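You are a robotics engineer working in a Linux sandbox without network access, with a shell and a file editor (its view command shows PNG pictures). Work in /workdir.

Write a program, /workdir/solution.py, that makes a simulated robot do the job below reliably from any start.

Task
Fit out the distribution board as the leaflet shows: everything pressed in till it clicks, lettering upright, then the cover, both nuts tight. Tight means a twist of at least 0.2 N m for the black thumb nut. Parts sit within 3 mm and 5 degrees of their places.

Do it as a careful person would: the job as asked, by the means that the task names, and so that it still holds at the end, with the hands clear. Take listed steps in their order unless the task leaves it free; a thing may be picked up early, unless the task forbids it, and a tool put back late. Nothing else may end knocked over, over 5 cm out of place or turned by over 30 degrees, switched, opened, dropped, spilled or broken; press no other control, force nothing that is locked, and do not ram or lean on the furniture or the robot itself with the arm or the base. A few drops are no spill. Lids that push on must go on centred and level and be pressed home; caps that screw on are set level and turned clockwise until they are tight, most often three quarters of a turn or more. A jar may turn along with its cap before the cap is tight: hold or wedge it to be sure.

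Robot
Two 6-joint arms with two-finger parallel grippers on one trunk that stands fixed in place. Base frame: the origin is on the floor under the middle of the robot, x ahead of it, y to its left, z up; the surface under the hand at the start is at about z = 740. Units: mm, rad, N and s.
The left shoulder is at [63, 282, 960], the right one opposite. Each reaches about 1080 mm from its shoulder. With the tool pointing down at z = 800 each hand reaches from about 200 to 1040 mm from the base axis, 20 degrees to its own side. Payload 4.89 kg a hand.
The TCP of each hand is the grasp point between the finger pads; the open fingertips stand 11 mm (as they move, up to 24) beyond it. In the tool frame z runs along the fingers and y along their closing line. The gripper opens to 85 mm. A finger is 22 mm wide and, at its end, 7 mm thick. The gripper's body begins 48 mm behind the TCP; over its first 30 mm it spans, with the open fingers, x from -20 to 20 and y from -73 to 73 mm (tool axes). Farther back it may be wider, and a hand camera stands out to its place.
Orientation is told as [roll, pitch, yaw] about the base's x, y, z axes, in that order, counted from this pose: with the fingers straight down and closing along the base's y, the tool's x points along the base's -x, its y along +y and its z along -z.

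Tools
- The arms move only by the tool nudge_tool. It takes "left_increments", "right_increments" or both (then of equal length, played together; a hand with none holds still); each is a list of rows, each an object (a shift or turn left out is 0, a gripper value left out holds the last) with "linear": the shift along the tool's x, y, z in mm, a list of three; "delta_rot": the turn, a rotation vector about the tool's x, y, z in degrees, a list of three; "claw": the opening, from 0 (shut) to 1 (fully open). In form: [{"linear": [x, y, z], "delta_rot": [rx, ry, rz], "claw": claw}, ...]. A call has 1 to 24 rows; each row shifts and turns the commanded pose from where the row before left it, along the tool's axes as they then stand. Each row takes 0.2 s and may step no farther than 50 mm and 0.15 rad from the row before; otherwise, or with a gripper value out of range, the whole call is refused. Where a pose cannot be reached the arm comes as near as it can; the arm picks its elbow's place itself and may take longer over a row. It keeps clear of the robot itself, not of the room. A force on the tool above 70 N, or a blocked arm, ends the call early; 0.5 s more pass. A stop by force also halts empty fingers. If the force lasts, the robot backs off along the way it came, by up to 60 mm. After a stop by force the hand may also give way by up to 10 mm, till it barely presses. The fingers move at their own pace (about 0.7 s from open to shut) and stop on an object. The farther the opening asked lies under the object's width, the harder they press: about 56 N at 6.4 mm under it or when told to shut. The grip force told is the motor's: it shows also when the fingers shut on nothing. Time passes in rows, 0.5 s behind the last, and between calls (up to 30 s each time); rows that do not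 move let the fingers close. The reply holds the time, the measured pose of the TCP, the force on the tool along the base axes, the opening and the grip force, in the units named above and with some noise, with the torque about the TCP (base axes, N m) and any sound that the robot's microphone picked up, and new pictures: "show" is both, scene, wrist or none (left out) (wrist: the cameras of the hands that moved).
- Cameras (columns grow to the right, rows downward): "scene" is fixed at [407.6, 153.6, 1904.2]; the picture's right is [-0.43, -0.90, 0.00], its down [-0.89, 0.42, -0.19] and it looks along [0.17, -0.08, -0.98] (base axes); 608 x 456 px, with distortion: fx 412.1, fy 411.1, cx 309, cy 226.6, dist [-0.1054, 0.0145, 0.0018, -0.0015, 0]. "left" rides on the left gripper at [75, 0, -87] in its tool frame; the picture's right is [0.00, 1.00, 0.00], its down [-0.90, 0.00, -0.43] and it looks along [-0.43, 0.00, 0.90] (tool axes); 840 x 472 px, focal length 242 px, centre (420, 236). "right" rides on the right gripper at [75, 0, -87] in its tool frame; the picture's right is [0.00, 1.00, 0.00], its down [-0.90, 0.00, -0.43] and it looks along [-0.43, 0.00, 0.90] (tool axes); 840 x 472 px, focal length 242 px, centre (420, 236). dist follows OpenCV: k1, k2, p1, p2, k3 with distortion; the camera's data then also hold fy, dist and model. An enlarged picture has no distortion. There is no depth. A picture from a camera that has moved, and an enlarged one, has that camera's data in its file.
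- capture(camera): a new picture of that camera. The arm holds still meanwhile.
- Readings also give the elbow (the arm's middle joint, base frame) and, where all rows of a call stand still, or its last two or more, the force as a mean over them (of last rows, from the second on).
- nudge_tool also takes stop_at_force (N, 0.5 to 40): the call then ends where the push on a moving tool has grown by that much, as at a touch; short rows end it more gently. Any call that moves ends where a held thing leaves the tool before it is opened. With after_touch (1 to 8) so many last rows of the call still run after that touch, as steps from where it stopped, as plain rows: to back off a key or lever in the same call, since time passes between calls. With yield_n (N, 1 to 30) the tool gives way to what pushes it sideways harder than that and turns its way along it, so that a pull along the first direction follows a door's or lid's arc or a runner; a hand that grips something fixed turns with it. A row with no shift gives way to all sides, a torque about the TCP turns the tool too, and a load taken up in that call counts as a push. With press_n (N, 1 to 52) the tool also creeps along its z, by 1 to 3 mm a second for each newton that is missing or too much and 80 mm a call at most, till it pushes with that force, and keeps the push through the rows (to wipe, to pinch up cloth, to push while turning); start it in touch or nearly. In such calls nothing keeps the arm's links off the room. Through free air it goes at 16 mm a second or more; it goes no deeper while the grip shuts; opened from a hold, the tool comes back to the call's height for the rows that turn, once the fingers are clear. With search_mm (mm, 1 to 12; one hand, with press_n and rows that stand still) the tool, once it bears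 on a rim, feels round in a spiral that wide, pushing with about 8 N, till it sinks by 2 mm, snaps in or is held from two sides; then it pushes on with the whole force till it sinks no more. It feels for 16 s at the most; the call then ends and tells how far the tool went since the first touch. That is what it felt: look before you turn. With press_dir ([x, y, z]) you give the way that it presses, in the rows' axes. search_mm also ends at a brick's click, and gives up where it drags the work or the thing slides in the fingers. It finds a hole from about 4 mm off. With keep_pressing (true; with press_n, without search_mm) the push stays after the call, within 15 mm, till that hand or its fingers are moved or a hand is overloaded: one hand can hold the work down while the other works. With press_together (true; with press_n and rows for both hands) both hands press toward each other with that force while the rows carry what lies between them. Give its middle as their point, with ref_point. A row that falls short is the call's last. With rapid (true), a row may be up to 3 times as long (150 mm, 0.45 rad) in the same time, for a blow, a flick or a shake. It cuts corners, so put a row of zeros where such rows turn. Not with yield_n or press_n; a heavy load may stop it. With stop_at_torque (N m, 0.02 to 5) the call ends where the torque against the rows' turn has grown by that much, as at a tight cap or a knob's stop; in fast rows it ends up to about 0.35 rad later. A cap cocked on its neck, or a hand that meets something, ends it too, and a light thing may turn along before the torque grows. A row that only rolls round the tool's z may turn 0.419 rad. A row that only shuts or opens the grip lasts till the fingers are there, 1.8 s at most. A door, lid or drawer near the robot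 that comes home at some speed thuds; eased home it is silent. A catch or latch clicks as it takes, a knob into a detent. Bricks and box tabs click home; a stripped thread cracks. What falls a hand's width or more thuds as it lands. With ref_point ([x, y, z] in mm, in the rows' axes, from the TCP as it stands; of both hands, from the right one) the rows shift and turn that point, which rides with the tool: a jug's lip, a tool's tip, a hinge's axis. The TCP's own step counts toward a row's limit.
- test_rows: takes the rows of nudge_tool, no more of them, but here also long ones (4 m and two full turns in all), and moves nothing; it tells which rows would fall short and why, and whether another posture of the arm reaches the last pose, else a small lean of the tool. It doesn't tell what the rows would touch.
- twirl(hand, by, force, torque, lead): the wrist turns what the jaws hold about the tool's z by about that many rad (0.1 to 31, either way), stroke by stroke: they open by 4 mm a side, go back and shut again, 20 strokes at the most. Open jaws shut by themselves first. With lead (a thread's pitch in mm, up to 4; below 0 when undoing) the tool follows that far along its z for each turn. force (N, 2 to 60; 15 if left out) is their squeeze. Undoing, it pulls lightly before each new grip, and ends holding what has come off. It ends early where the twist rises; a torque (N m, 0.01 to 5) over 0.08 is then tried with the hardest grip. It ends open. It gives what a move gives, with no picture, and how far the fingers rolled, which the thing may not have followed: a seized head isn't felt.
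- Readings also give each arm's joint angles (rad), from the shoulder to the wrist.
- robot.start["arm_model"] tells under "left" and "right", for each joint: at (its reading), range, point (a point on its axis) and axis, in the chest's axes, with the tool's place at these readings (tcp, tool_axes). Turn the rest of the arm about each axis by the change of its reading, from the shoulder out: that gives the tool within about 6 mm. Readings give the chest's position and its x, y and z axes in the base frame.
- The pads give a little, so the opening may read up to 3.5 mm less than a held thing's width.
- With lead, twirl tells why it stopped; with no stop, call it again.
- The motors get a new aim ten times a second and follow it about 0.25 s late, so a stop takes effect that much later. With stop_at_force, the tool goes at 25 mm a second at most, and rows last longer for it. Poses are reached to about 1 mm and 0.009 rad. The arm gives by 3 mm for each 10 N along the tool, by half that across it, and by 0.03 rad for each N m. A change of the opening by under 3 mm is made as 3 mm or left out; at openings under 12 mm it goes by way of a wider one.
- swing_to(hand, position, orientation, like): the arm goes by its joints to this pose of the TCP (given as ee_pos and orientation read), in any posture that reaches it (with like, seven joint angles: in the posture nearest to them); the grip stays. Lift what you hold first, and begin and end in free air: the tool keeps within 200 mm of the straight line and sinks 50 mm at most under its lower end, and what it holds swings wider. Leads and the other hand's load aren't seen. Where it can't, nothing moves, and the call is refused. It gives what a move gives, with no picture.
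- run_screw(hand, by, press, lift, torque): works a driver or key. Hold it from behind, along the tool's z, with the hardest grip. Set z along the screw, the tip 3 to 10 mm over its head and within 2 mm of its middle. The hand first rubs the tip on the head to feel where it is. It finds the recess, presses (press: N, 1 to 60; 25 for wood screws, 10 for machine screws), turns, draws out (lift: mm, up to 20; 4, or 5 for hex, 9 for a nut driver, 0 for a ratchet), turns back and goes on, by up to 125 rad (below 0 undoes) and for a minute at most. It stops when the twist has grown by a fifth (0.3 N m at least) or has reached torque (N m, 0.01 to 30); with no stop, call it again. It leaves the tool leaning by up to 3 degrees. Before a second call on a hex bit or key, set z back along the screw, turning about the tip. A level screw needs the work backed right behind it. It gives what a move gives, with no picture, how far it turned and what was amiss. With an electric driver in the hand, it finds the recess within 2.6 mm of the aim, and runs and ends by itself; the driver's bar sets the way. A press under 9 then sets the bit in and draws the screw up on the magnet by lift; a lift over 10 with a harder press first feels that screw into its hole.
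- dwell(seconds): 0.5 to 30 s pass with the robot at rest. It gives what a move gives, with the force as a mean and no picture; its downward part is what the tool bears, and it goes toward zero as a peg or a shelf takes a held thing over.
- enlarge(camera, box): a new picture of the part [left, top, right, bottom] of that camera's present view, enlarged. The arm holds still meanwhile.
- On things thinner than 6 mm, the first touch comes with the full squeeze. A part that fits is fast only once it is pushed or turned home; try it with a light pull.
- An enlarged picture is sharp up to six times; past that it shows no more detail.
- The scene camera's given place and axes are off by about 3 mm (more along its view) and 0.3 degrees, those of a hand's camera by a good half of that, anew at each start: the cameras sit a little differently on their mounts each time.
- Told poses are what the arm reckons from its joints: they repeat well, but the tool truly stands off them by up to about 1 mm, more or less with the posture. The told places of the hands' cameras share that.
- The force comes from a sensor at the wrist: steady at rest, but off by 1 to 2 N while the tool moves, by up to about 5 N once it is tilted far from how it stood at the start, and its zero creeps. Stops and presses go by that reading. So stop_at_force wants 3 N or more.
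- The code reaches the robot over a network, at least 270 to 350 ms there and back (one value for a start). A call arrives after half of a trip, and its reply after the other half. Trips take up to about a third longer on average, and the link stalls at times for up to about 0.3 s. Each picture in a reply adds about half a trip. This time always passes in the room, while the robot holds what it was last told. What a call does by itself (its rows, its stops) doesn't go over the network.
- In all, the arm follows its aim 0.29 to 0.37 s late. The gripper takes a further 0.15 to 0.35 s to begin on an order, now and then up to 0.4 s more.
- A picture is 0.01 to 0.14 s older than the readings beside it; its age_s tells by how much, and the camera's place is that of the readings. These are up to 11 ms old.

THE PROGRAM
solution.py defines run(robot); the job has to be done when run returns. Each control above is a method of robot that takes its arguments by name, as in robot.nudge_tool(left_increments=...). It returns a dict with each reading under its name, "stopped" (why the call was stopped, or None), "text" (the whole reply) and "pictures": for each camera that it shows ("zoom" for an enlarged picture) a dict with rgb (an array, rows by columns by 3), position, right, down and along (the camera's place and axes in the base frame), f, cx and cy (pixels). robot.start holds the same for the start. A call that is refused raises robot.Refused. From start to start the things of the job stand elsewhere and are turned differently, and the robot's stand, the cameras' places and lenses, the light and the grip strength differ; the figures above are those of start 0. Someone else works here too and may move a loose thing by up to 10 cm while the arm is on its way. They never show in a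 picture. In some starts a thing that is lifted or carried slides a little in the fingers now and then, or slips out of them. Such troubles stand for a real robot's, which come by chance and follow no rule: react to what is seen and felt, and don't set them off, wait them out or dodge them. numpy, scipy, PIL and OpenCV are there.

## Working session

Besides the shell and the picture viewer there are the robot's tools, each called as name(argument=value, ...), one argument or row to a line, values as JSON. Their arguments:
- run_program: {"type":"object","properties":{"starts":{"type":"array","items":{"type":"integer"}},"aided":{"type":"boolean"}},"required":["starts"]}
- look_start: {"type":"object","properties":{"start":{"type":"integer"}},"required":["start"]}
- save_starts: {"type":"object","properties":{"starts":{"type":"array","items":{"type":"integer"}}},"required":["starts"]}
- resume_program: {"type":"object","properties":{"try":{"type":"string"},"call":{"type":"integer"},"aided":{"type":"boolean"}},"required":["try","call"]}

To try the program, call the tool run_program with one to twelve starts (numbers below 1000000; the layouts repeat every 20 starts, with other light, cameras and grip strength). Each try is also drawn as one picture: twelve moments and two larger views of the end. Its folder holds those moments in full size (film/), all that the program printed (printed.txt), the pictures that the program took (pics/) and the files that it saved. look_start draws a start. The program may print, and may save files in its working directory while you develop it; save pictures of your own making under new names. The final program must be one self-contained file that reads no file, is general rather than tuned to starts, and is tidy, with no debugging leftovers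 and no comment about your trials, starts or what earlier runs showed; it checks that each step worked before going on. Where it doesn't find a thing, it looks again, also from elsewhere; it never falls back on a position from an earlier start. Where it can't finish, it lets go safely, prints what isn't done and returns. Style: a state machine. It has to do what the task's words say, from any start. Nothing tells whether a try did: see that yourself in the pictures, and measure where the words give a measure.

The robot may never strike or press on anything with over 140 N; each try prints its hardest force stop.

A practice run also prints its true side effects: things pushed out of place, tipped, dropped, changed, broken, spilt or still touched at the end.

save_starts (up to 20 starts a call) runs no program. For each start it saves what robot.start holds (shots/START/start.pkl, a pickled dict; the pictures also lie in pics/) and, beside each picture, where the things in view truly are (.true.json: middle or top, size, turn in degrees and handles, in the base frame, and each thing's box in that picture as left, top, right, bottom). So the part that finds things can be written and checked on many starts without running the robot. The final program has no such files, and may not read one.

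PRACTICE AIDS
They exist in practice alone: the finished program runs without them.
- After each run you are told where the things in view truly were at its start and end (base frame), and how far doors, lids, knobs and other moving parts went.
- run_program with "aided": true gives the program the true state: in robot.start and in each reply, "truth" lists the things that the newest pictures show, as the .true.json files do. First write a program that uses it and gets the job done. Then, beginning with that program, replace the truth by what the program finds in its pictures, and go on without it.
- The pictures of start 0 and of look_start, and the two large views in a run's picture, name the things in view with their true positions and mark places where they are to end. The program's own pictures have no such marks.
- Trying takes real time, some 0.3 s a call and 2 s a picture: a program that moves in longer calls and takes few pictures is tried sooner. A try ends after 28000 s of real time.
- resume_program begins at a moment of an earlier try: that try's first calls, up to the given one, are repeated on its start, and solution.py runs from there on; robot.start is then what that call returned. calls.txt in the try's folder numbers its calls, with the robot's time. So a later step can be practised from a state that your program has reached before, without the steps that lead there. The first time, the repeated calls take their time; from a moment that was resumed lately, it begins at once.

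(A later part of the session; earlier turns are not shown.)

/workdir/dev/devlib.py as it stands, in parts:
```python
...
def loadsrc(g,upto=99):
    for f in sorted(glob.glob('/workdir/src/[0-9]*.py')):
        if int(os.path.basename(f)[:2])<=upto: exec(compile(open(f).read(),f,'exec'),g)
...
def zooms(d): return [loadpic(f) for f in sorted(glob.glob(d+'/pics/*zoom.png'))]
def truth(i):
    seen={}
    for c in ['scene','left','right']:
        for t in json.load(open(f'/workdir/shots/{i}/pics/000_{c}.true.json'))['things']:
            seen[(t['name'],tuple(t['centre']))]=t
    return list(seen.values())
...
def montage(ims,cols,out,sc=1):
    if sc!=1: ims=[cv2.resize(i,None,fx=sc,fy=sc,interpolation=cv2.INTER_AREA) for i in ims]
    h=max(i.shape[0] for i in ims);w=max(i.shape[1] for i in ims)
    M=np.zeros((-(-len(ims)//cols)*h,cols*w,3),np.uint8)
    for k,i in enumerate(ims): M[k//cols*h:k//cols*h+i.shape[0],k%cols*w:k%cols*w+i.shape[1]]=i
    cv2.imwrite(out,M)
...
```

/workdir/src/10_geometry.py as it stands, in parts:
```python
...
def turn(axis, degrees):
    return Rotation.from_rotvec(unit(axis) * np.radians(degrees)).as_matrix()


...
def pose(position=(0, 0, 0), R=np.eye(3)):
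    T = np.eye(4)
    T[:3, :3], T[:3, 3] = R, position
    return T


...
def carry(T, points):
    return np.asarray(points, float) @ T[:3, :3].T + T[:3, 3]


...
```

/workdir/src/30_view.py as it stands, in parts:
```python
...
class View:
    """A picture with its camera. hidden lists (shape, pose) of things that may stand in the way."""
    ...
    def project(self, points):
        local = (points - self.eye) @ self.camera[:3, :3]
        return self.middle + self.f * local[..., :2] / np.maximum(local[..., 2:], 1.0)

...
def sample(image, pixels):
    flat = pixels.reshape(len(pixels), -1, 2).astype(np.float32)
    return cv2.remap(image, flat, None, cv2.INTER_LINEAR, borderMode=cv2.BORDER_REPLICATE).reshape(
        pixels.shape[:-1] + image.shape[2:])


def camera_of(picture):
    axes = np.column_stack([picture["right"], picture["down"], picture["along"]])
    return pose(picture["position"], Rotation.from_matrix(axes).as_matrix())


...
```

```bash
cd /workdir; cat dev/meas1.py dev/meas2.py dev/meas3.py dev/bundle.py dev/mont.py; ls runs/003_start0/pics runs/004_start0/pics runs/005_start0/pics data/s1 data/s1/pics
```

```text
from bundle import *
def foot(w,s,d):
    c,g,L=d['c'],d['g'],d['L']
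    return Solid([(x,s*y,z) for x,y,z in corners(w-c,(g+c,L),[0])+corners(w,(g,L),(c,d['gz']))],WHITE)
def body(d,w,top,poles):
    L=d['L']
    S=[foot(w,-1,d),foot(w,1,d),box(w,L,(d['gz'],top),WHITE)]
    for x in poles:
        for s in(-1,1): S.append(end_patch((x-d['hw'],x+d['hw']),s*L,(d['h0'],d['h1']),BLACK))
    S.append(end_patch(d['tw'],-L,(d['t0'],d['t1']),YELLOW))
    return S
D=dict(L=41,c=1.5,g=17.8,gz=5.5,hw=4.5,h0=17,h1=29,tw=5,t0=2,t1=6)
def breaker(d):
    w=d['w'];H=d['H'];N=d['N']
    return body(d,w,H,[0])+[box(d['nw'],d['ny'],(H-1,N),BLUE,0.9),box(d['gw'],(d['g0'],d['g1']),(N-1,d['gt']),BLACK,0.9),
      patch(d['lw'],(d['l0'],d['l1']),N,WHITE),patch(d['sw'],(d['s0'],d['s1']),H,BLACK),spot(0,d['sy'],H,d['sr'],GREY)]
def main(d):
    w=d['w'];H=d['H'];N=d['N']
    return body(d,w,H,[-9,9])+[box(d['nw'],d['ny'],(H-1,N),BLACK,0.9),box(d['gw'],(d['g0'],d['g1']),(N-1,d['gt']),RED,0.9),
      patch(d['lw'],(d['l0'],d['l1']),N,WHITE)]+[spot(x,s*d['sy'],H,d['sr'],GREY) for x in(-9,9) for s in(-1,1)]
def base(d):
    w=d['w'];H=d['H'];u=d['u'];c=d['uc']
    return body(d,w,d['F'],[0])+[Solid([(x,s*y,z) for x,y,z in corners(w,(u,d['L']),(d['F'],H-c))+corners(w,(u+c,d['L']),[H])],WHITE) for s in(-1,1)]
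Pz=zooms('../runs/004_start0')
def place(c,yaw,R,ctr): 
    R=turn(Z,yaw)@R; return pose(np.array(c)-R@np.array(ctr),R)
def auto(build,d,c,yaw,Rs,ctr,views):
    sh=Shape(build(d));best=None
    for R in Rs:
        for k in range(4):
            f=fit(sh,place(c,yaw+90*k,R,ctr),views,slack(2,1),(3,1.5))
            if best is None or f.quality>best.quality: best=f
    print('q',best.quality,best.T[:3,3]); return [[v,best.T] for v in views]
if __name__=='__main__':
    d=dict(D,w=8.8,H=44,N=66,nw=8.8,ny=22.5,gw=5.5,g0=-14,g1=-6,gt=73,lw=7.4,l0=7.5,l1=19,sw=3.6,s0=-34,s1=-30,sy=32,sr=4)
    bundle(breaker,d,auto(breaker,d,[500,229,776.5],-87,[np.eye(3)],[0,0,36.5],[mk(p) for p in Pz[4:8]]),['L'],name='breaker')
    side=[turn(Y,90),turn(Y,-90)]
    d=dict(D,w=17.8,H=44,N=66,nw=17.8,ny=22.5,gw=14,g0=-16,g1=-8,gt=73,lw=16,l0=8,l1=19,sy=32,sr=4)
    bundle(main,d,auto(main,d,[744,237,758],101,side,[0,0,36.5],[mk(p) for p in Pz[8:12]]),['L'],name='main')
    d=dict(D,w=8.8,H=44,F=20,u=23,uc=2)
    bundle(base,d,auto(base,d,[689,441,749],-146,side,[0,0,22],[mk(p) for p in Pz[12:16]]),['L'],name='base')
    montage([cv2.imread(f'../pics/{n}.png') for n in('breaker','main','base')],1,'../pics/m.png',0.7)
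from meas1 import *
def frame(x,y,z,t,colour,cx=0,cy=0):
    return [box((cx-x,cx+x),(cy+y-t,cy+y),z,colour),box((cx-x,cx+x),(cy-y,cy-y+t),z,colour),
            box((cx-x,cx-x+t),(cy-y,cy+y),z,colour),box((cx+x-t,cx+x),(cy-y,cy+y),z,colour)]
def board(d):
    F=d['F'];J=d['J']
    S=[box(d['jx'],d['jy'],(0,J),SLATE),box(d['tx'],d['ty'],(J,F),WHITE)]
    S+=frame(d['tx'],d['ty'],(J,d['th']),d['tt'],WHITE)
    S+=frame(d['lx'],d['ly'],(d['th']-1,d['lh']),d['lt'],WHITE)
    for s in(-1,1):
        S.append(box(sorted((s*d['s0'],s*d['s1'])),d['sy'],(F,d['sh']),BLACK))
        S.append(box(d['s0'],sorted((s*d['r0'],s*d['r1'])),(d['rh']-1,d['rh']),METAL))
        S+=frame(d['px'],d['py'],(F,d['ph']),d['pt'],WHITE,s*d['pcx'],d['pcy'])
        S.append(patch((s*d['pcx']-d['nw'],s*d['pcx']+d['nw']),(d['n0'],d['n1']),F,GREEN if s>0 else BLUE))
        S.append(drum(s*d['ux'],d['uy'],(F,d['uh']),d['ur'],WHITE))
        S.append(drum(s*d['ux'],d['uy'],(d['uh'],d['vh']),d['vr'],METAL))
    S.append(patch(d['bx'],(d['b0'],d['b1']),J,WHITE))
    return S
def cover(d):
    H=d['H'];x,y=d['x'],d['y'];wx,wy=d['wx'],d['wy']
    S=frame(x,y,(0,H),2.5,WHITE)
    z=(H-d['t'],H)
    S+=[box(x,(wy,y),z,WHITE),box(x,(-y,-wy),z,WHITE),box((-x,-wx),y,z,WHITE),box((wx,x),y,z,WHITE)]
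    S+=[box(d['hx'],(d['h0'],d['h1']),(H-2,d['hh']),GREY,1.5),patch(d['lx'],(d['l0'],d['l1']),H,YELLOW)]
    S+=[spot(s*d['ux'],d['uy'],H,d['ur'],BLACK) for s in(-1,1)]
    return S
def bar(d):
    c=d['c']
    S=[Solid(corners(d['x']-c,d['y']-c,[0])+corners(d['x'],d['y'],(c,d['H'])),GREEN),box(d['bx'],d['by'],(d['H'],d['B']),METAL)]
    S+=[drum(k*d['p'],0,(d['B'],d['S']),d['sr'],METAL,8) for k in range(-3,4)]
    return S
def cart(d):
    H=d['H']
    return [box(d['x'],d['y'],(0,H),ORANGE,d['c']),patch(d['lw'],(d['l0'],d['l1']),H,WHITE),patch(d['gw'],(d['g0'],d['g1']),H,GREEN)]
def bus(d):
    H=d['H']
    S=[box(d['x'],(d['y0'],d['y1']),(d['z0'],H),GREY),box(d['bx'],(d['by'],d['y0']),(d['bz'],H),GREY),patch(d['sx'],d['sy'],H,METAL)]
    S+=[box((k*d['p']-d['pw'],k*d['p']+d['pw']),d['pt'],(0,d['z0']),METAL) for k in range(-2,3)]
    return S
def nut(d):
    return [drum(0,0,(d['z0'],d['H']),d['r'],BLACK,24),drum(0,0,(0,d['z0']),d['r0'],BLACK),spot(0,0,d['H'],d['b'],METAL)]
if __name__=='__main__':
    Pr=zooms('../runs/005_start0');I=[np.eye(3)]
    d=dict(J=6,F=10,jx=133,jy=109,tx=115,ty=93,th=26,tt=3,lx=111.8,ly=89.8,lh=30,lt=2.5,s0=81.4,s1=89,sy=20,sh=34,r0=12.5,r1=17.5,rh=17.5,px=38.5,py=11.5,ph=16,pt=2.5,pcx=45,pcy=68,nw=10,n0=45,n1=55,ux=97,uy=-66,uh=70.5,ur=8,vh=83.5,vr=3,bx=55,b0=-108,b1=-98)
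    T=pose([707.5,12,741],turn(Z,-90))
    obs=[[mk(p),T] for p in Pz[-3:]+zooms('../runs/002_start0')[-1:]]+[[mk(zooms('../data/s0')[k]),T] for k in(8,10,12)]
    d=bundle(board,d,obs,['tx','J'],name='board',sd=2,show=4)
    d=dict(H=47,x=115,y=93,wx=82,wy=23.5,t=2.5,hx=30,h0=39,h1=51,hh=65,lx=42,l0=60,l1=78,ux=96.5,uy=-65.5,ur=4)
    bundle(cover,d,auto(cover,d,[597,-326,772.5],31,I,[0,0,32.5],[mk(p) for p in Pr[0:4]]),['x'],name='cover',sd=2,windows=(4,3,2,1.5,1,0.7,0.5),show=2)
    d=dict(c=1,x=35,y=8,H=16.5,bx=32.5,by=4.5,B=24,p=9,S=26,sr=2.6)
    bundle(bar,d,auto(bar,d,[832,291,748],97,[turn(X,90)],[0,0,13],[mk(p) for p in Pz[16:20]]),['x'],name='bar',show=2)
    d=dict(x=8.6,y=22.4,H=44,c=1,lw=7,l0=7.5,l1=16.5,gw=4,g0=-12,g1=-4)
    bundle(cart,d,auto(cart,d,[439,302,748.5],78,[turn(Y,90),turn(Y,-90)],[0,0,22],[mk(p) for p in Pz[0:4]]),['H','x'],name='cart',show=0+3,cols=3,sc=2/3)
    d=dict(H=20,x=43,y0=-8,y1=8,z0=8,bx=18,by=-26,bz=0,sx=40,sy=1.5,p=18,pw=2.5,pt=1)
    bundle(bus,d,auto(bus,d,[915,-333,750],46,I,[0,-9,10],[mk(p) for p in Pr[4:8]]),['p','H'],name='bus',sd=2,show=4)
    d=dict(z0=2,H=16,r=12.6,r0=9,b=4.6)
    if 0:bundle(nut,d,auto(nut,d,[806,-369,748],0,I,[0,0,8],[mk(p) for p in Pr[8:10]]),['H'],name='nut',windows=(1.5,1,0.7),show=2)
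    montage([cv2.imread(f'../pics/board.png')],1,'../pics/m.png',0.9)
    cv2.imwrite('../pics/m2.png',cv2.resize(np.vstack([cv2.imread(f'../pics/{n}.png')[:,:1680] for n in('bar','cart','bus')]),None,fx=.6,fy=.6,interpolation=cv2.INTER_AREA))
from bundle import *
R0=np.diag([-1.,1,-1])
def pads(d):
    r=d['r'];tip=d['tip'];w=d['w']
    rim=[(s*(w-r+r*np.cos(a)),tip-r+r*np.sin(a)) for s in(-1,1) for a in np.radians([0,22.5,45,67.5,90])]+[(w,d['z0']),(-w,d['z0'])]
    S=[]
    for s in(-1,1):
        S.append(Solid([(x,s*y,z) for x,z in rim for y in(d['y0'],d['y1'])],BLACK))
        S.append(Solid([(x,s*y,z) for x,z in rim for y in(d['y1'],d['y2'])],GREY))
        S.append(box(7.5,sorted((s*d['y2'],s*57)),(-40,5),BLACK))
        S.append(box(14,sorted((s*d['y2'],s*70)),(-45,-27),BLACK))
    return S
obs=[]
for i in range(20):
    Z_=zooms(f'../data/s{i}');log=pickle.load(open(f'../data/s{i}/log.pkl','rb'))
    for k in(11,12):
        obs.append([mk(Z_[k]),pose(*log[k][2])])
T0=[o[1] for o in obs]
d=dict(r=6,tip=11,w=11,z0=-26.5,y0=42.6,y1=43.8,y2=50)
import bundle as B
def only(d): return pads(d)[:2]+pads(d)[4:6]
d=bundle(only,d,obs,['tip','w'],name='m',camsd=(1.2,0.15),show=2,sc=0.9)
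E=np.array([np.r_[(inverse(a)@o[1])[:3,3],np.degrees(rotvec((inverse(a)@o[1])[:3,:3]))] for a,o in zip(T0,obs)])
print('left',E[::2].mean(0),E[::2].std(0));print('right',E[1::2].mean(0),E[1::2].std(0));print(E[:8])
from devlib import *; loadsrc(globals(),30)
class PShape(Shape):
    def along_edges(self,step):
        step=min(step,3.0)
        rec=[];base=0
        for s in self.solids:
            for a,b in s.edges:
                n=max(1,round(np.linalg.norm(s.points[b]-s.points[a])/step))
                rec+=[(base+a,base+b,(i+.5)/n) for i in range(n)]
            base+=len(s.points)
        rec=np.array(rec);self.a,self.b,self.t=rec[:,0].astype(int),rec[:,1].astype(int),rec[:,2:]
        P=self.at(self.points);keep=self.depth_inside(P).max(1)<0.15
        self.a,self.b,self.t=self.a[keep],self.b[keep],self.t[keep]
        return P[keep],unit(self.points[self.b]-self.points[self.a])
    def at(self,pts): return pts[self.a]*(1-self.t)+pts[self.b]*self.t
def bundle(build,d,obs,fixed=(),windows=(2.5,1.5,1,0.7,0.5,0.5),sd=1.0,camsd=(1.5,0.2),name='m',show=6,cols=2,sc=1):
    """obs: list of [view,T]; every view has its own pose of the shape"""
    d=dict(d);d0=dict(d);keys=[k for k in d if k not in fixed];nk=len(keys)
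    T0=[o[1] for o in obs]
    for o in obs:
        sh=PShape(build(d)); o[1]=fit(sh,o[1],[o[0]],slack(3,1.5),(4,2.5,1.5)).T
    for win in windows:
        sh=PShape(build(d))
        D=[]
        for k in keys:
            e=dict(d);e[k]+=0.01;D.append((sh.at(np.vstack([s.points for s in build(e)]))-sh.edge_points)/0.01)
        n=nk+6*len(obs);Js=[];rs=[];ws=[]
        for i,(v,T) in enumerate(obs):
            l=outline(v,sh,T);off,w=find_edges(l,T,win);pts,_,nr=l.place(T)
            J6=edge_slopes(v,pts,nr,carry(T,sh.centre));J=np.zeros((len(off),n));J[:,nk+6*i:nk+6*i+6]=J6
            for j in range(nk): J[:,j]=(J6[:,:3]*(D[j][l.index]@T[:3,:3].T)).sum(1)
            s=np.hypot(0.35,0.25*win*v.scale(T[:3,3]));Js.append(J/s);rs.append(off/s);ws.append(w)
        J=np.vstack(Js);r=np.concatenate(rs);w0=np.concatenate(ws)
        Pm=np.zeros((n,n));m=np.zeros(n)
        Pm[:nk,:nk]=np.eye(nk)/sd**2;m[:nk]=[d[k]-d0[k] for k in keys]
        for i,(v,T) in enumerate(obs):
            s=slice(nk+6*i,nk+6*i+6);Pm[s,s]=slack(*camsd)
            m[s]=np.r_[carry(T,sh.centre)-carry(T0[i],sh.centre),rotvec(T[:3,:3]@T0[i][:3,:3].T)]
        x=np.zeros(n)
        for wd in(3,2,1.5,1,1,1):
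            w=0.25*w0/(1+((r-J@x)/wd)**2)**2;H=J.T*w@J+Pm;x=np.linalg.solve(H,J.T@(w*r)-Pm@m)
        for j,k in enumerate(keys): d[k]+=x[j]
        for i,o in enumerate(obs): o[1]=nudged(o[1],x[nk+6*i:nk+6*i+6],carry(o[1],sh.centre))
    S=np.sqrt(np.diag(np.linalg.inv(H)))
    print(name,', '.join(f'{k}={d[k]:.2f}({S[j]:.2f})' for j,k in enumerate(keys)))
    sh=PShape(build(d))
    print('  view offsets',' '.join(str(np.round(o[1][:3,3]-T0[i][:3,3],1)) for i,o in enumerate(obs[:8])))
    montage([draw(globals(),v,[(sh,T)]) for v,T in obs[:show]],cols,f'/workdir/pics/{name}.png',sc)
    return d
def mk(p): return View(p,camera_of(p))
import sys,cv2,numpy as np
# usage: mont.py out cols scale rot files...
out,cols,sc,rt=sys.argv[1],int(sys.argv[2]),float(sys.argv[3]),int(sys.argv[4])
ims=[]
for f in sys.argv[5:]:
    im=cv2.imread(f)
    if rt: im=im[::-1,::-1].copy()
    im=cv2.resize(im,None,fx=sc,fy=sc,interpolation=cv2.INTER_AREA if sc<1 else cv2.INTER_CUBIC)
    cv2.putText(im,f.split('/')[-1][:-4],(3,14),0,0.45,(0,0,0),3);cv2.putText(im,f.split('/')[-1][:-4],(3,14),0,0.45,(0,255,255),1)
    ims.append(im)
h=max(i.shape[0] for i in ims);w=max(i.shape[1] for i in ims)
rows=-(-len(ims)//cols)
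M=np.zeros((rows*h,cols*w,3),np.uint8)
for k,i in enumerate(ims): M[k//cols*h:k//cols*h+i.shape[0],k%cols*w:k%cols*w+i.shape[1]]=i
cv2.imwrite(out,M)
data/s1:
calls.txt
film
film.png
log.pkl
pics
printed.txt
solution.py

data/s1/pics:
000_left.json
000_left.png
000_right.json
000_right.png
000_scene.json
000_scene.png
002_zoom.json
002_zoom.png
003_zoom.json
003_zoom.png
006_zoom.json
006_zoom.png
007_zoom.json
007_zoom.png
009_zoom.json
009_zoom.png
010_zoom.json
010_zoom.png
013_zoom.json
013_zoom.png
014_zoom.json
014_zoom.png
016_zoom.json
016_zoom.png
017_zoom.json
017_zoom.png
020_zoom.json
020_zoom.png
021_zoom.json
021_zoom.png
022_zoom.json
022_zoom.png

runs/003_start0/pics:
000_left.json
000_left.png
000_right.json
000_right.png
000_scene.json
000_scene.png
002_right.json
002_right.png
003_zoom.json
003_zoom.png
004_zoom.json
004_zoom.png
005_zoom.json
005_zoom.png
006_zoom.json
006_zoom.png
007_zoom.json
007_zoom.png
009_zoom.json
009_zoom.png
010_zoom.json
010_zoom.png
011_zoom.json
011_zoom.png
012_zoom.json
012_zoom.png
013_zoom.json
013_zoom.png
014_zoom.json
014_zoom.png
015_zoom.json
015_zoom.png

runs/004_start0/pics:
000_left.json
000_left.png
000_right.json
000_right.png
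000_scene.json
000_scene.png
002_zoom.json
002_zoom.png
004_zoom.json
004_zoom.png
007_zoom.json
007_zoom.png
010_zoom.json
010_zoom.png
012_zoom.json
012_zoom.png
015_zoom.json
015_zoom.png
017_zoom.json
017_zoom.png
020_zoom.json
020_zoom.png
022_zoom.json
022_zoom.png
025_zoom.json
025_zoom.png
027_zoom.json
027_zoom.png
030_zoom.json
030_zoom.png
032_zoom.json
032_zoom.png
035_zoom.json
035_zoom.png
037_zoom.json
037_zoom.png
040_zoom.json
040_zoom.png
042_zoom.json
042_zoom.png
045_zoom.json
045_zoom.png
047_zoom.json
047_zoom.png
050_zoom.json
050_zoom.png
052_zoom.json
052_zoom.png
055_zoom.json
055_zoom.png
057_zoom.json
057_zoom.png
060_zoom.json
060_zoom.png
062_zoom.json
062_zoom.png
065_zoom.json
065_zoom.png
067_zoom.json
067_zoom.png
070_zoom.json
070_zoom.png
072_zoom.json
072_zoom.png
075_zoom.json
075_zoom.png
077_zoom.json
077_zoom.png

runs/005_start0/pics:
000_left.json
000_left.png
000_right.json
000_right.png
000_scene.json
000_scene.png
002_zoom.json
002_zoom.png
004_zoom.json
004_zoom.png
007_zoom.json
007_zoom.png
010_zoom.json
010_zoom.png
012_zoom.json
012_zoom.png
015_zoom.json
015_zoom.png
017_zoom.json
017_zoom.png
020_zoom.json
020_zoom.png
022_zoom.json
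022_zoom.png
025_zoom.json
025_zoom.png
033_zoom.json
033_zoom.png
037_zoom.json
037_zoom.png
040_zoom.json
040_zoom.png
044_zoom.json
044_zoom.png
047_zoom.json
047_zoom.png
```

View /workdir/start0/pics/000_scene.png

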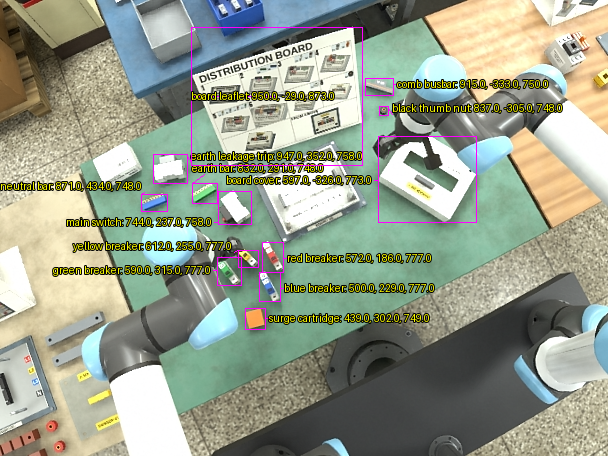

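```bash
cd /workdir; python3 dev/mont.py pics/m.png 2 1 0 runs/003_start0/pics/003_zoom.png runs/003_start0/pics/004_zoom.png runs/003_start0/pics/005_zoom.png runs/003_start0/pics/006_zoom.png runs/003_start0/pics/007_zoom.png data/s1/pics/016_zoom.png
```

```text
(no output)
```

View /workdir/pics/m.png

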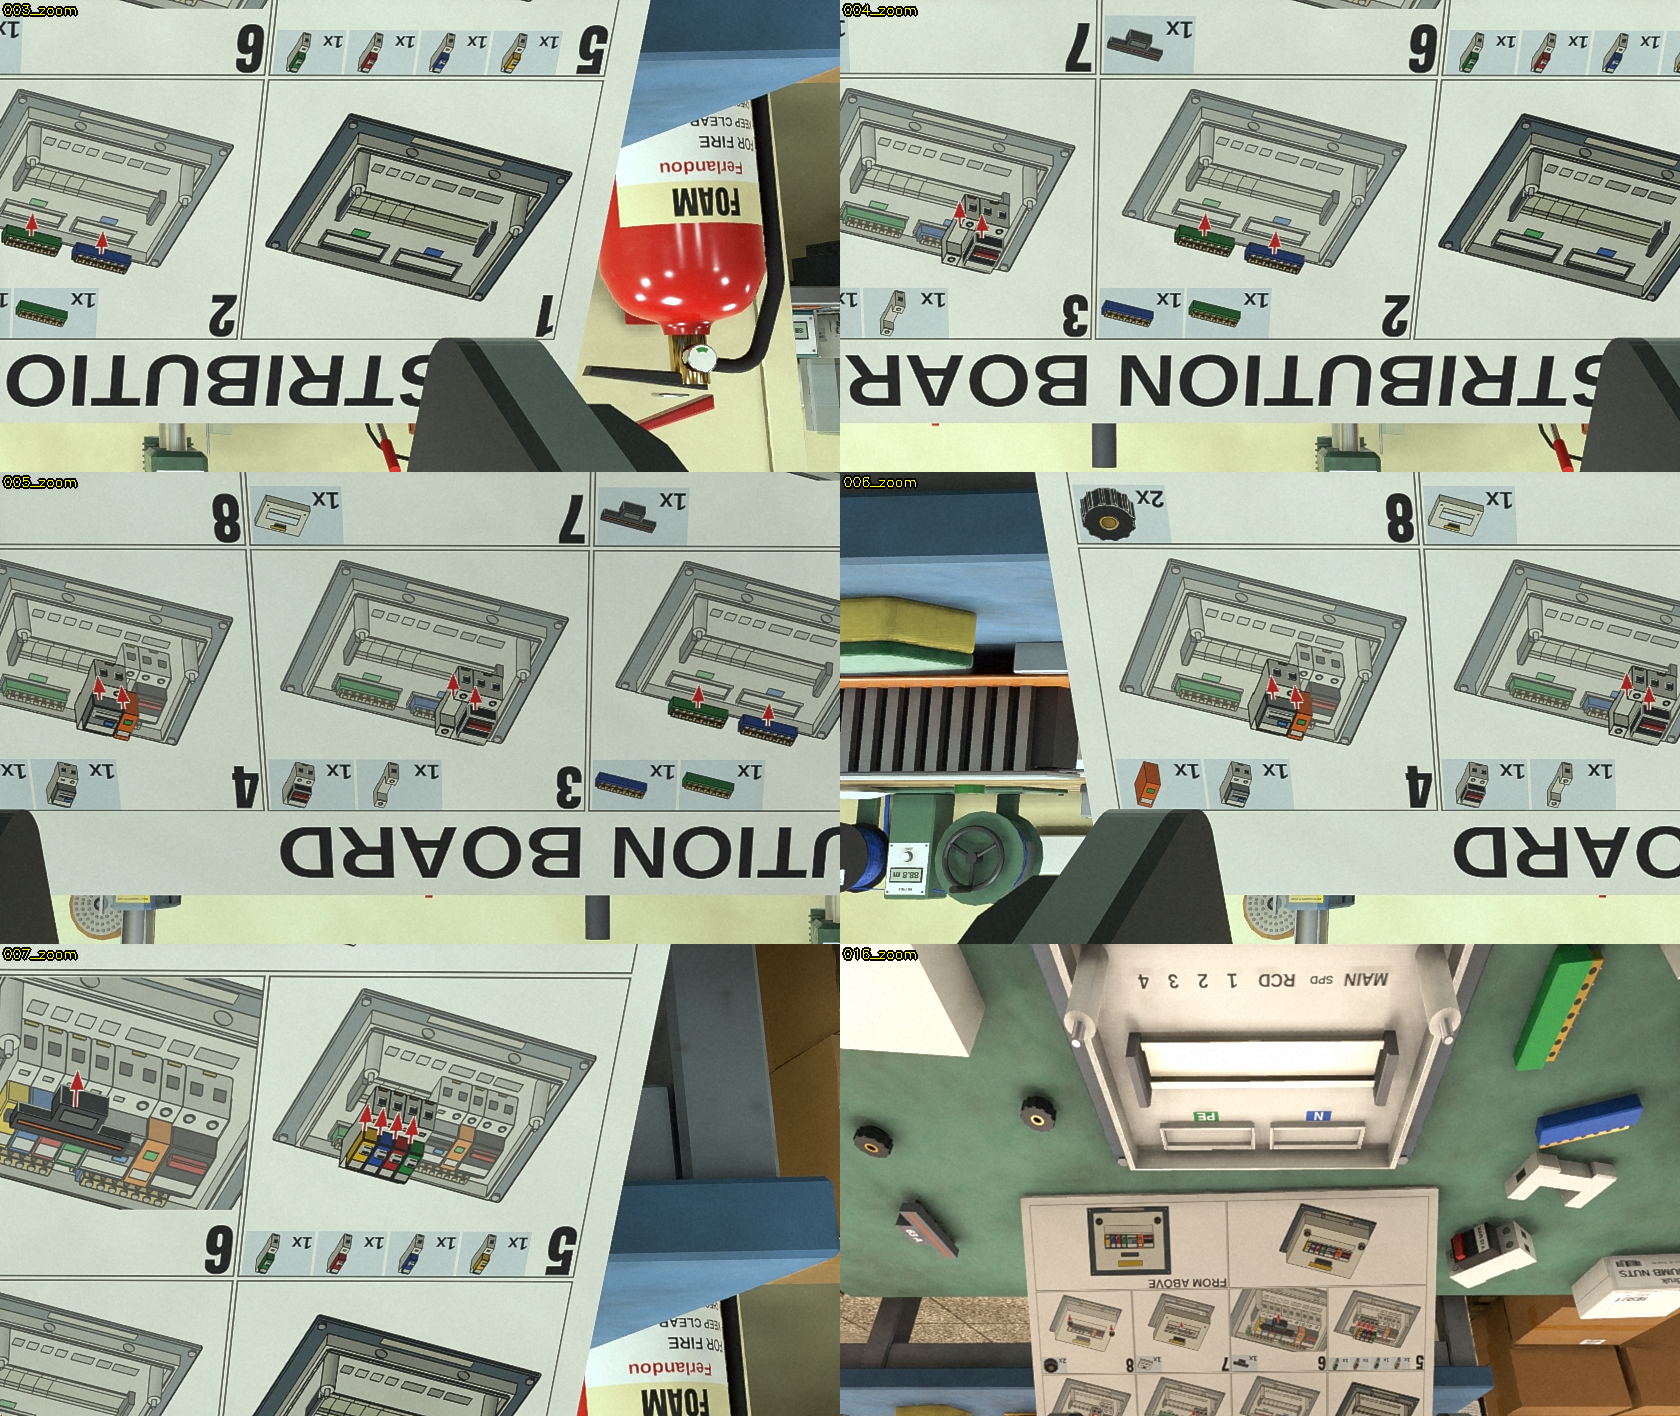

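```bash
cd /workdir/dev; cat > t.py <<'E'
from devlib import *; loadsrc(globals(),30)
ims=[]
for i in range(20):
    p=zooms(f'../data/s{i}')[8]; v=View(p,camera_of(p))
    L=[t for t in truth(i) if 'leaflet' in t['name']][0]
    if i==0: print(L)
    T=pose(L['centre'],turn(Z,L['yaw']))
    # face: from (y=-96,z=-132) up leaning back 27 deg
    up=np.array([0,np.sin(np.radians(27)),np.cos(np.radians(27))])
    u,w=np.meshgrid(np.arange(-220,220,1.0),np.arange(150,-10,-1.0))
    P=np.array([0,-96,-132])+u[...,None]*X+w[...,None]*up
    px=v.project(carry(T,P))
    im=sample(v.rgb,px)[:,:,::-1].copy(); cv2.putText(im,str(i),(3,14),0,0.5,(0,0,255),2); ims.append(im)
montage(ims,4,'../pics/m.png')
E
python3 t.py
```

```text
{'name': 'board leaflet', 'centre': [950.0, -29.0, 873.0], 'size': [420.0, 193.0, 265.0], 'yaw': -96.0, 'tilt': 0, 'foot_top_z': [740.0, 1005.0], 'box': [382, 274, 649, 472]}Traceback (most recent call last):
  File "/workdir/dev/t.py", line 5, in <module>
    L=[t for t in truth(i) if 'leaflet' in t['name']][0]
      ~~~~~~~~~~~~~~~~~~~~~~~~~~~~~~~~~~~~~~~~~~~~~~~^^^
IndexError: list index out of range
```

View /workdir/pics/m.png

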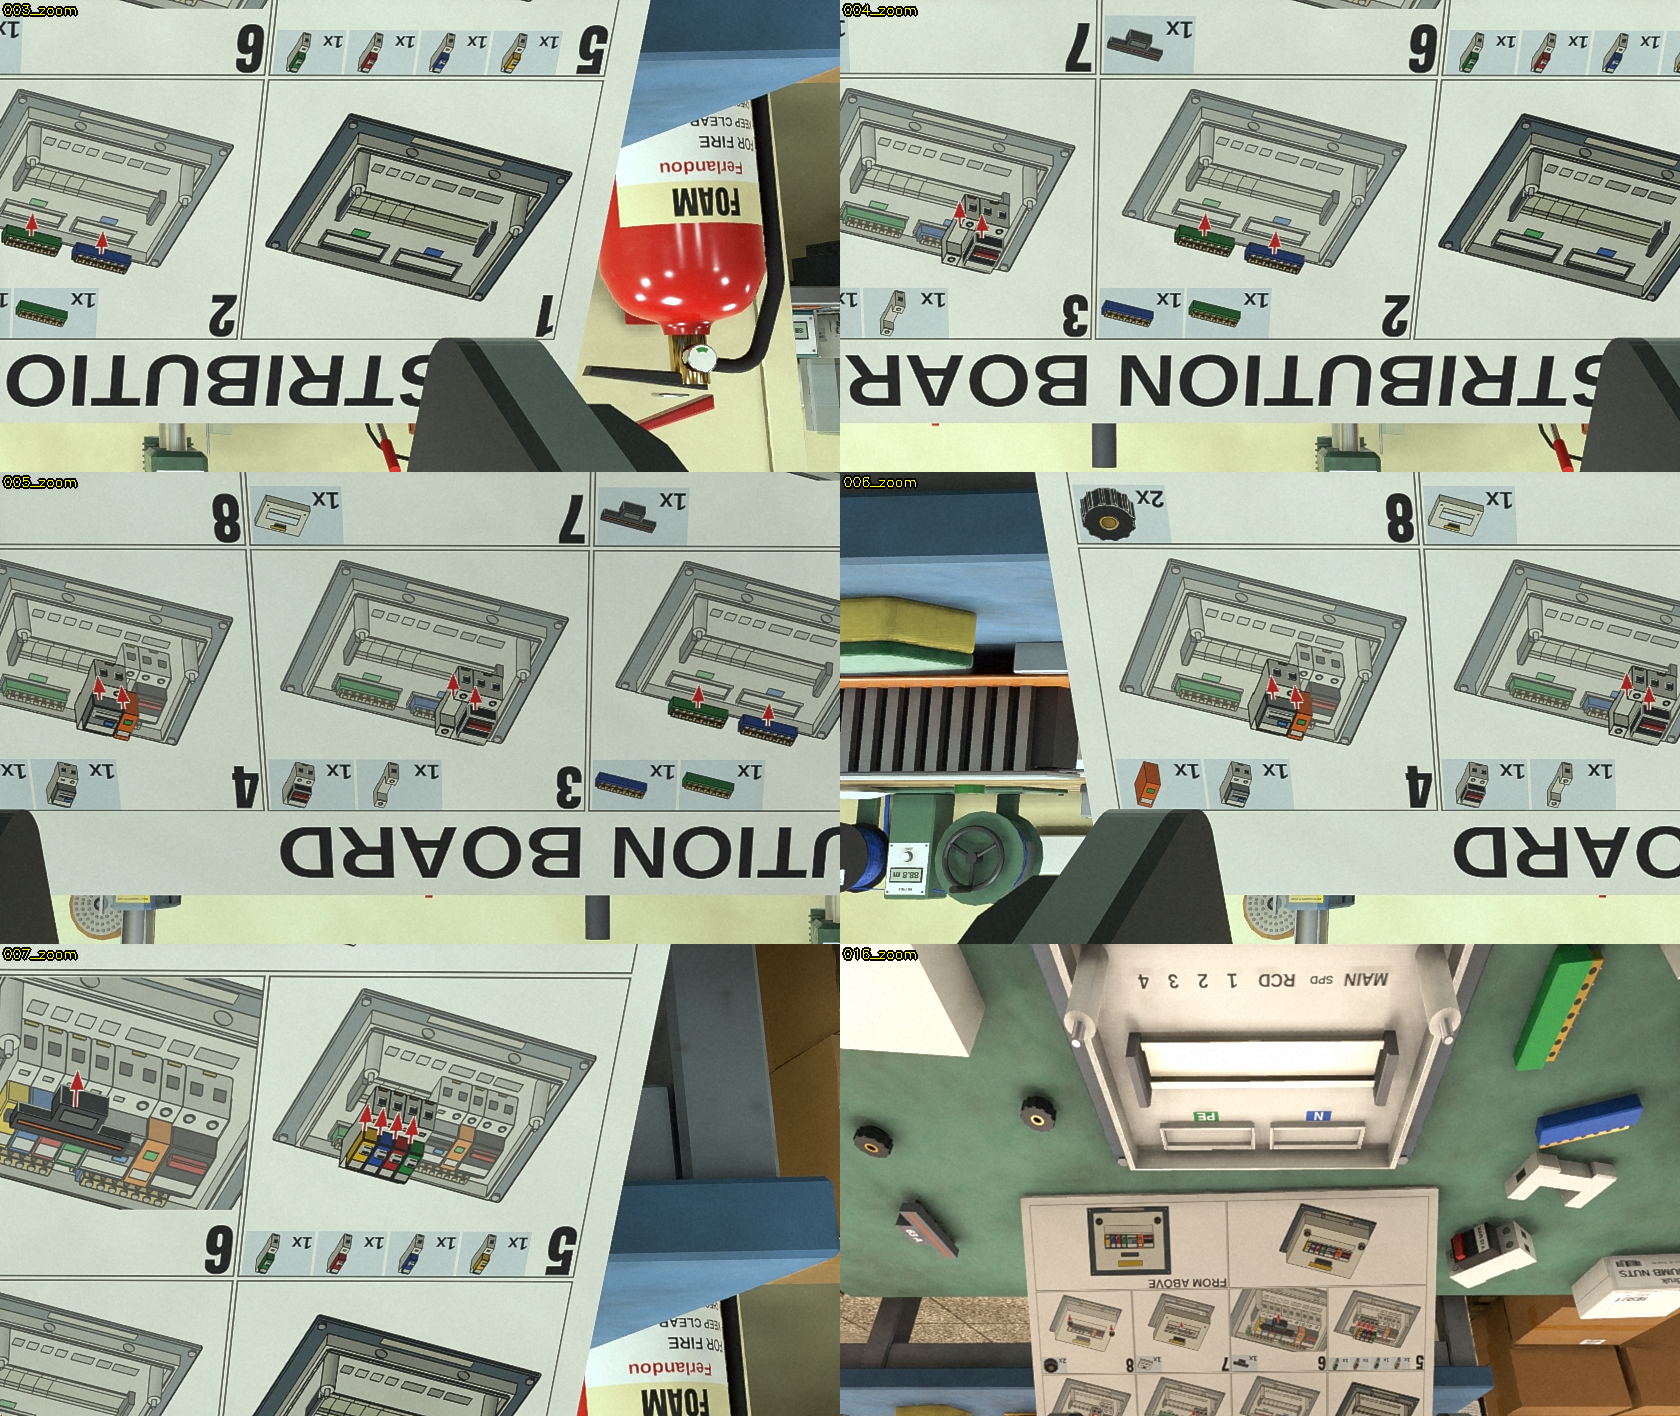

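```bash
cd /workdir; python3 dev/mont.py pics/m.png 3 0.7 0 runs/004_start0/pics/0{52,55,57,60,62,65,67,70}_zoom.png runs/005_start0/pics/0{22,25,12,17}_zoom.png
```

```text
(no output)
```

View /workdir/pics/m.png

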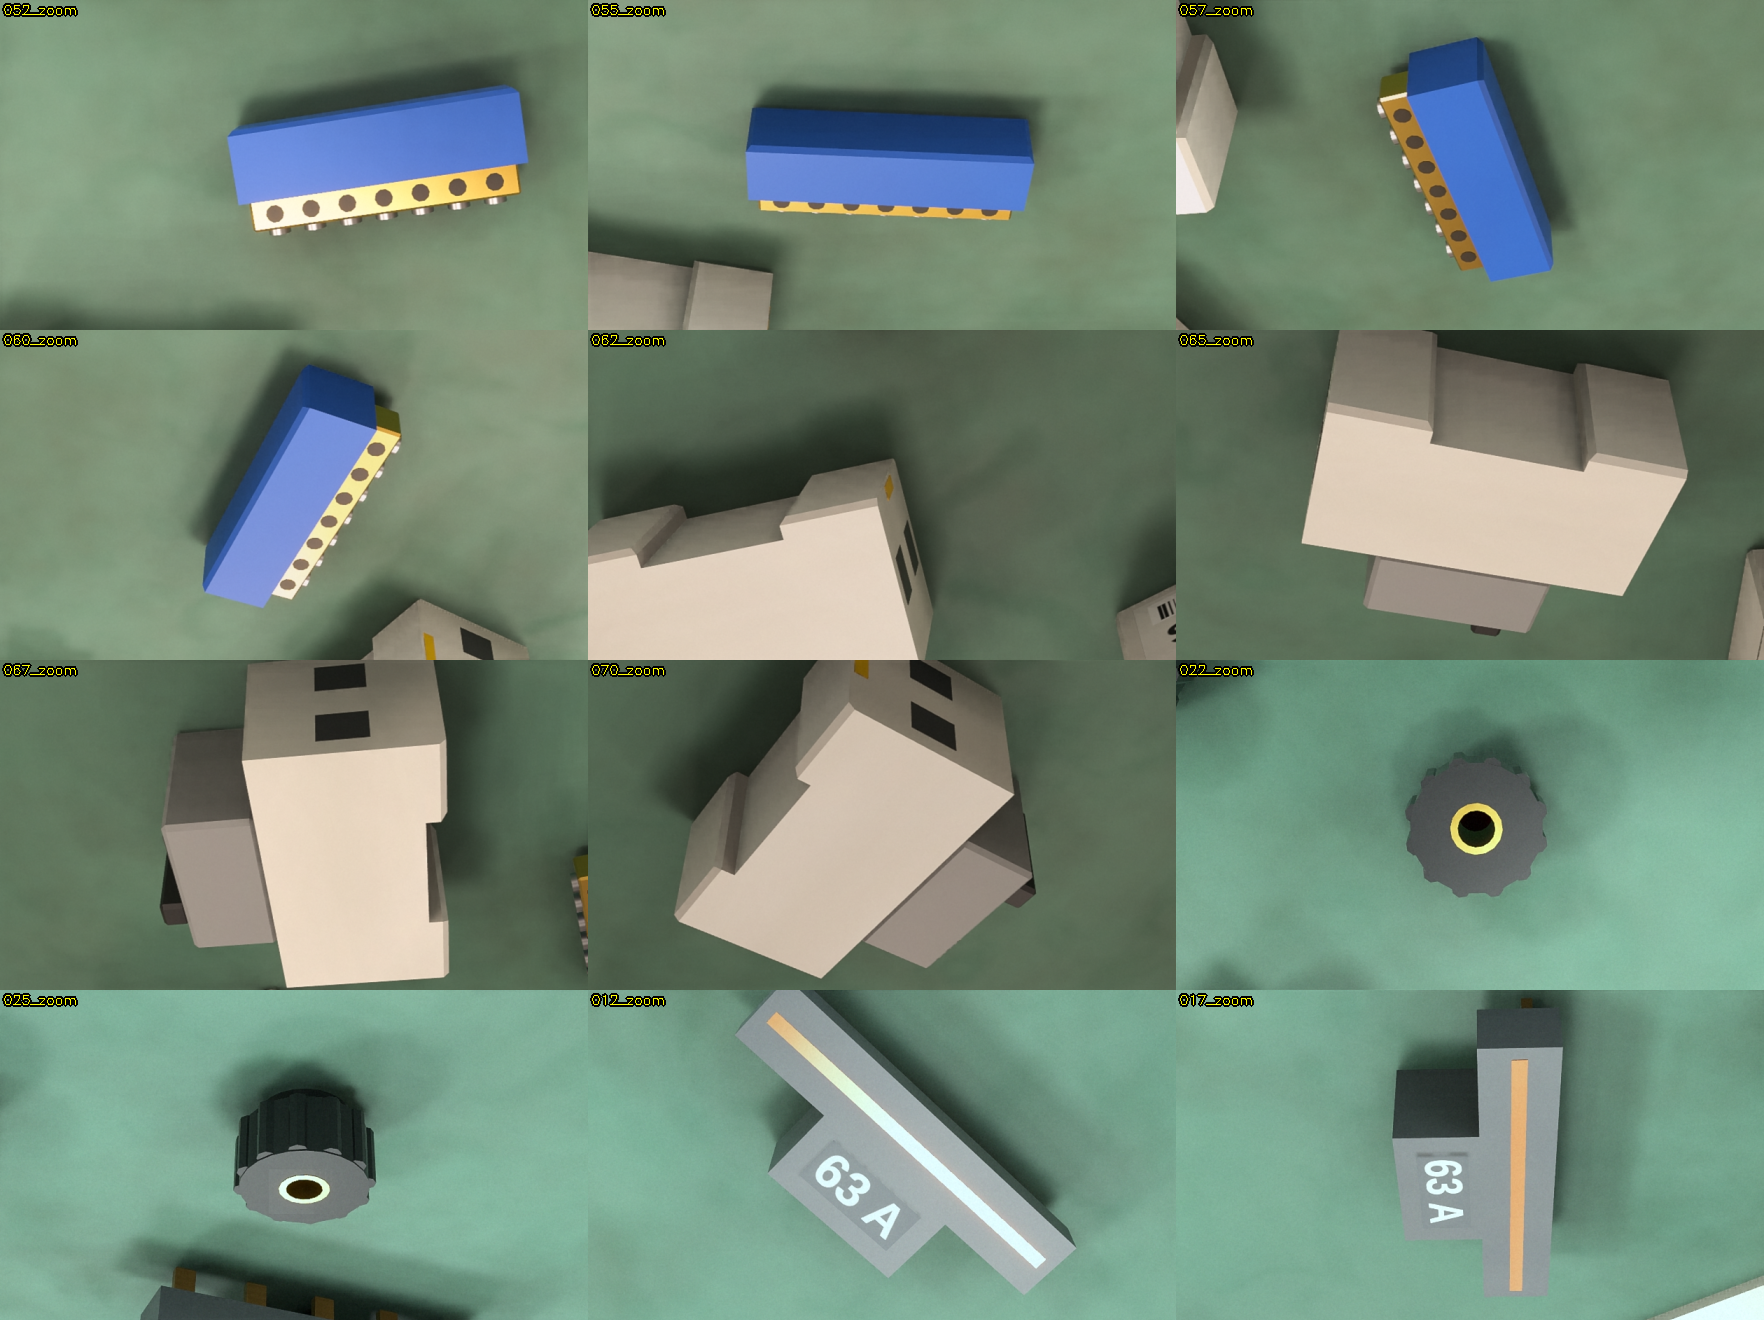

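```bash
cd /workdir/dev; cat > t.py <<'E'
from devlib import *
np.set_printoptions(precision=3)
for i in (0,7):
    s=pickle.load(open(f'../shots/{i}/start.pkl','rb'))
    for h in ('left','right'):
        m=s['arm_model'][h]
        print(i,h,s[h+'_joint angles'],s[h+'_ee_pos'],s[h+'_elbow'])
        for k,v in m.items(): print(' ',k,v)
    print(s['chest position'],s['chest axes'])
print(s['text'][:1500])
E
python3 t.py; cat ../runs/005_start0/calls.txt | tail -12
```

```text
0 left [-0.021, 0.079, 0.0, 1.745, 1.824, 1.571, -0.021] [575.9, 296.9, 1043.5] [94.0, 414.0, 1384.2]
  at [-0.02147, 0.07889, 0.0, 1.74515, 1.82422, 1.5708, -0.02077]
  range [[-2.96706, 2.96706], [-1.65806, 1.95477], [0.0, 0.0], [0.03491, 2.86234], [-1.15192, 4.76475], [-2.96706, 2.96706], [-3.05433, 3.05433]]
  point [[60.0, 420.0, 0.0], [63.0, 282.0, 0.0], [63.0, 282.0, 0.0], [93.6, 413.7, 423.7], [473.1, 421.9, 325.5], [475.8, 294.9, 325.5], [575.8, 297.1, 225.5]]
  axis [[0.0, 0.0, -1.0], [-0.0215, 0.9998, 0.0], [0.0, 0.0, 0.0], [-0.0215, 0.9998, 0.0], [0.0215, -0.9998, 0.0], [0.9998, 0.0215, 0.0002], [-0.0002, 0.0001, 1.0]]
  slides [False, False, False, False, False, False, False]
  tcp [575.8, 297.1, 83.5]
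  tool_axes [[-1.0, -0.0007, -0.0002], [-0.0007, 1.0, -0.0001], [0.0002, -0.0001, -1.0]]
0 right [0.178, 0.284, 0.0, 1.468, 1.752, 1.571, 0.178] [631.4, -180.9, 1055.7] [176.2, -392.1, 1367.9]
  at [0.17837, 0.28414, 0.0, 1.4673, 1.75161, 1.5708, 0.1782]
  range [[-2.96706, 2.96706], [-1.65806, 1.95477], [0.0, 0.0], [0.03491, 2.86234], [-1.15192, 4.76475], [-2.96706, 2.96706], [-3.05433, 3.05433]]
  point [[60.0, -420.0, 0.0], [35.5, -284.2, 0.0], [35.5, -284.2, 0.0], [176.0, -392.0, 408.0], [555.5, -323.5, 337.6], [533.0, -198.5, 337.6], [631.4, -180.8, 237.6]]
  axis [[0.0, 0.0, 1.0], [-0.1775, 0.9841, 0.0], [0.0, 0.0, 0.0], [-0.1775, 0.9841, 0.0], [0.1775, -0.9841, 0.0], [-0.9841, -0.1775, -0.0003], [0.0003, 0.0, -1.0]]
  slides [False, False, False, False, False, False, False]
  tcp [631.4, -180.8, 95.6]
  tool_axes [[-1.0, -0.0003, -0.0003], [-0.0003, 1.0, 0.0], [0.0003, 0.0, -1.0]]
[-0.0, 0.2, 959.9] [[1.0, 0.0, 0.0], [0.0, 1.0, 0.0], [0.0, 0.0, 1.0]]
7 left [0.087, 0.026, 0.0, 1.721, 1.747, 1.571, 0.087] [543.3, 243.3, 1073.9] [70.9, 412.1, 1385.0]
  at [0.08779, 0.02653, 0.0, 1.72089, 1.74638, 1.57132, 0.08709]
  range [[-2.96706, 2.96706], [-1.65806, 1.95477], [0.0, 0.0], [0.03491, 2.86234], [-1.15192, 4.76475], [-2.96706, 2.96706], [-3.05433, 3.05433]]
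  point [[60.0, 420.0, 0.0], [47.9, 282.5, 0.0], [47.9, 282.5, 0.0], [70.6, 412.0, 424.9], [455.0, 378.2, 356.0], [443.9, 251.7, 356.0], [543.4, 243.0, 255.9]]
  axis [[0.0, 0.0, -1.0], [0.0877, 0.9962, 0.0], [0.0, 0.0, 0.0], [0.0877, 0.9962, 0.0], [-0.0877, -0.9962, 0.0], [0.9962, -0.0877, -0.001], [0.001, -0.0007, 1.0]]
  slides [False, False, False, False, False, False, False]
  tcp [543.3, 243.1, 113.9]
  tool_axes [[-1.0, 0.0006, 0.001], [0.0006, 1.0, 0.0007], [-0.001, 0.0007, -1.0]]
7 right [0.108, -0.061, 0.0, 1.689, 1.627, 1.571, 0.108] [508.0, -236.6, 1119.8] [32.8, -416.1, 1384.1]
  at [0.10786, -0.06161, 0.0, 1.68896, 1.62717, 1.57045, 0.10838]
  range [[-2.96706, 2.96706], [-1.65806, 1.95477], [0.0, 0.0], [0.03491, 2.86234], [-1.15192, 4.76475], [-2.96706, 2.96706], [-3.05433, 3.05433]]
  point [[60.0, -420.0, 0.0], [45.2, -282.8, 0.0], [45.2, -282.8, 0.0], [33.3, -415.9, 424.2], [422.4, -373.7, 402.0], [408.7, -247.5, 402.0], [508.1, -236.7, 302.0]]
  axis [[0.0, 0.0, 1.0], [-0.1076, 0.9942, 0.0], [0.0, 0.0, 0.0], [-0.1076, 0.9942, 0.0], [0.1076, -0.9942, 0.0], [-0.9942, -0.1076, 0.0002], [-0.0003, 0.0003, -1.0]]
  slides [False, False, False, False, False, False, False]
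  tcp [508.0, -236.6, 159.9]
  tool_axes [[-1.0, 0.0005, 0.0003], [0.0005, 1.0, 0.0003], [-0.0003, 0.0003, -1.0]]
[-0.1, -0.1, 960.0] [[1.0, 0.0, 0.0], [0.0, 1.0, 0.0], [0.0, 0.0, 1.0]]
time: 0.0
left_ee_pos: [543.3, 243.3, 1073.9]
left_orientation: [0.0, 0.002, 0.0]
left_contact_force: [0.0, 0.0, 0.0]
left_ft_torque: [0.0, 0.0, 0.0]
left_opening: 85.2
left_grasp_force: 0.0
left_joint angles: [0.087, 0.026, 0.0, 1.721, 1.747, 1.571, 0.087]
left_elbow: [70.9, 412.1, 1385.0]
right_ee_pos: [508.0, -236.6, 1119.8]
right_orientation: [0.0, 0.0, 0.0]
right_contact_force: [0.0, 0.0, 0.0]
right_ft_torque: [0.0, 0.0, 0.0]
right_opening: 85.2
right_grasp_force: 0.0
right_joint angles: [0.108, -0.061, 0.0, 1.689, 1.627, 1.571, 0.108]
right_elbow: [32.8, -416.1, 1384.1]
chest position: [-0.1, -0.1, 960.0]
chest axes: [[1.0, 0.0, 0.0], [0.0, 1.0, 0.0], [0.0, 0.0, 1.0]]
27 50.9 s nudge_tool
28 52.1 s nudge_tool
29 52.4 s enlarge
30 53.7 s nudge_tool
31 55.5 s nudge_tool
32 55.9 s enlarge
33 57.2 s nudge_tool
34 58.8 s nudge_tool
35 59.1 s enlarge
36 60.4 s nudge_tool
37 62.0 s nudge_tool
38 62.3 s enlarge
```

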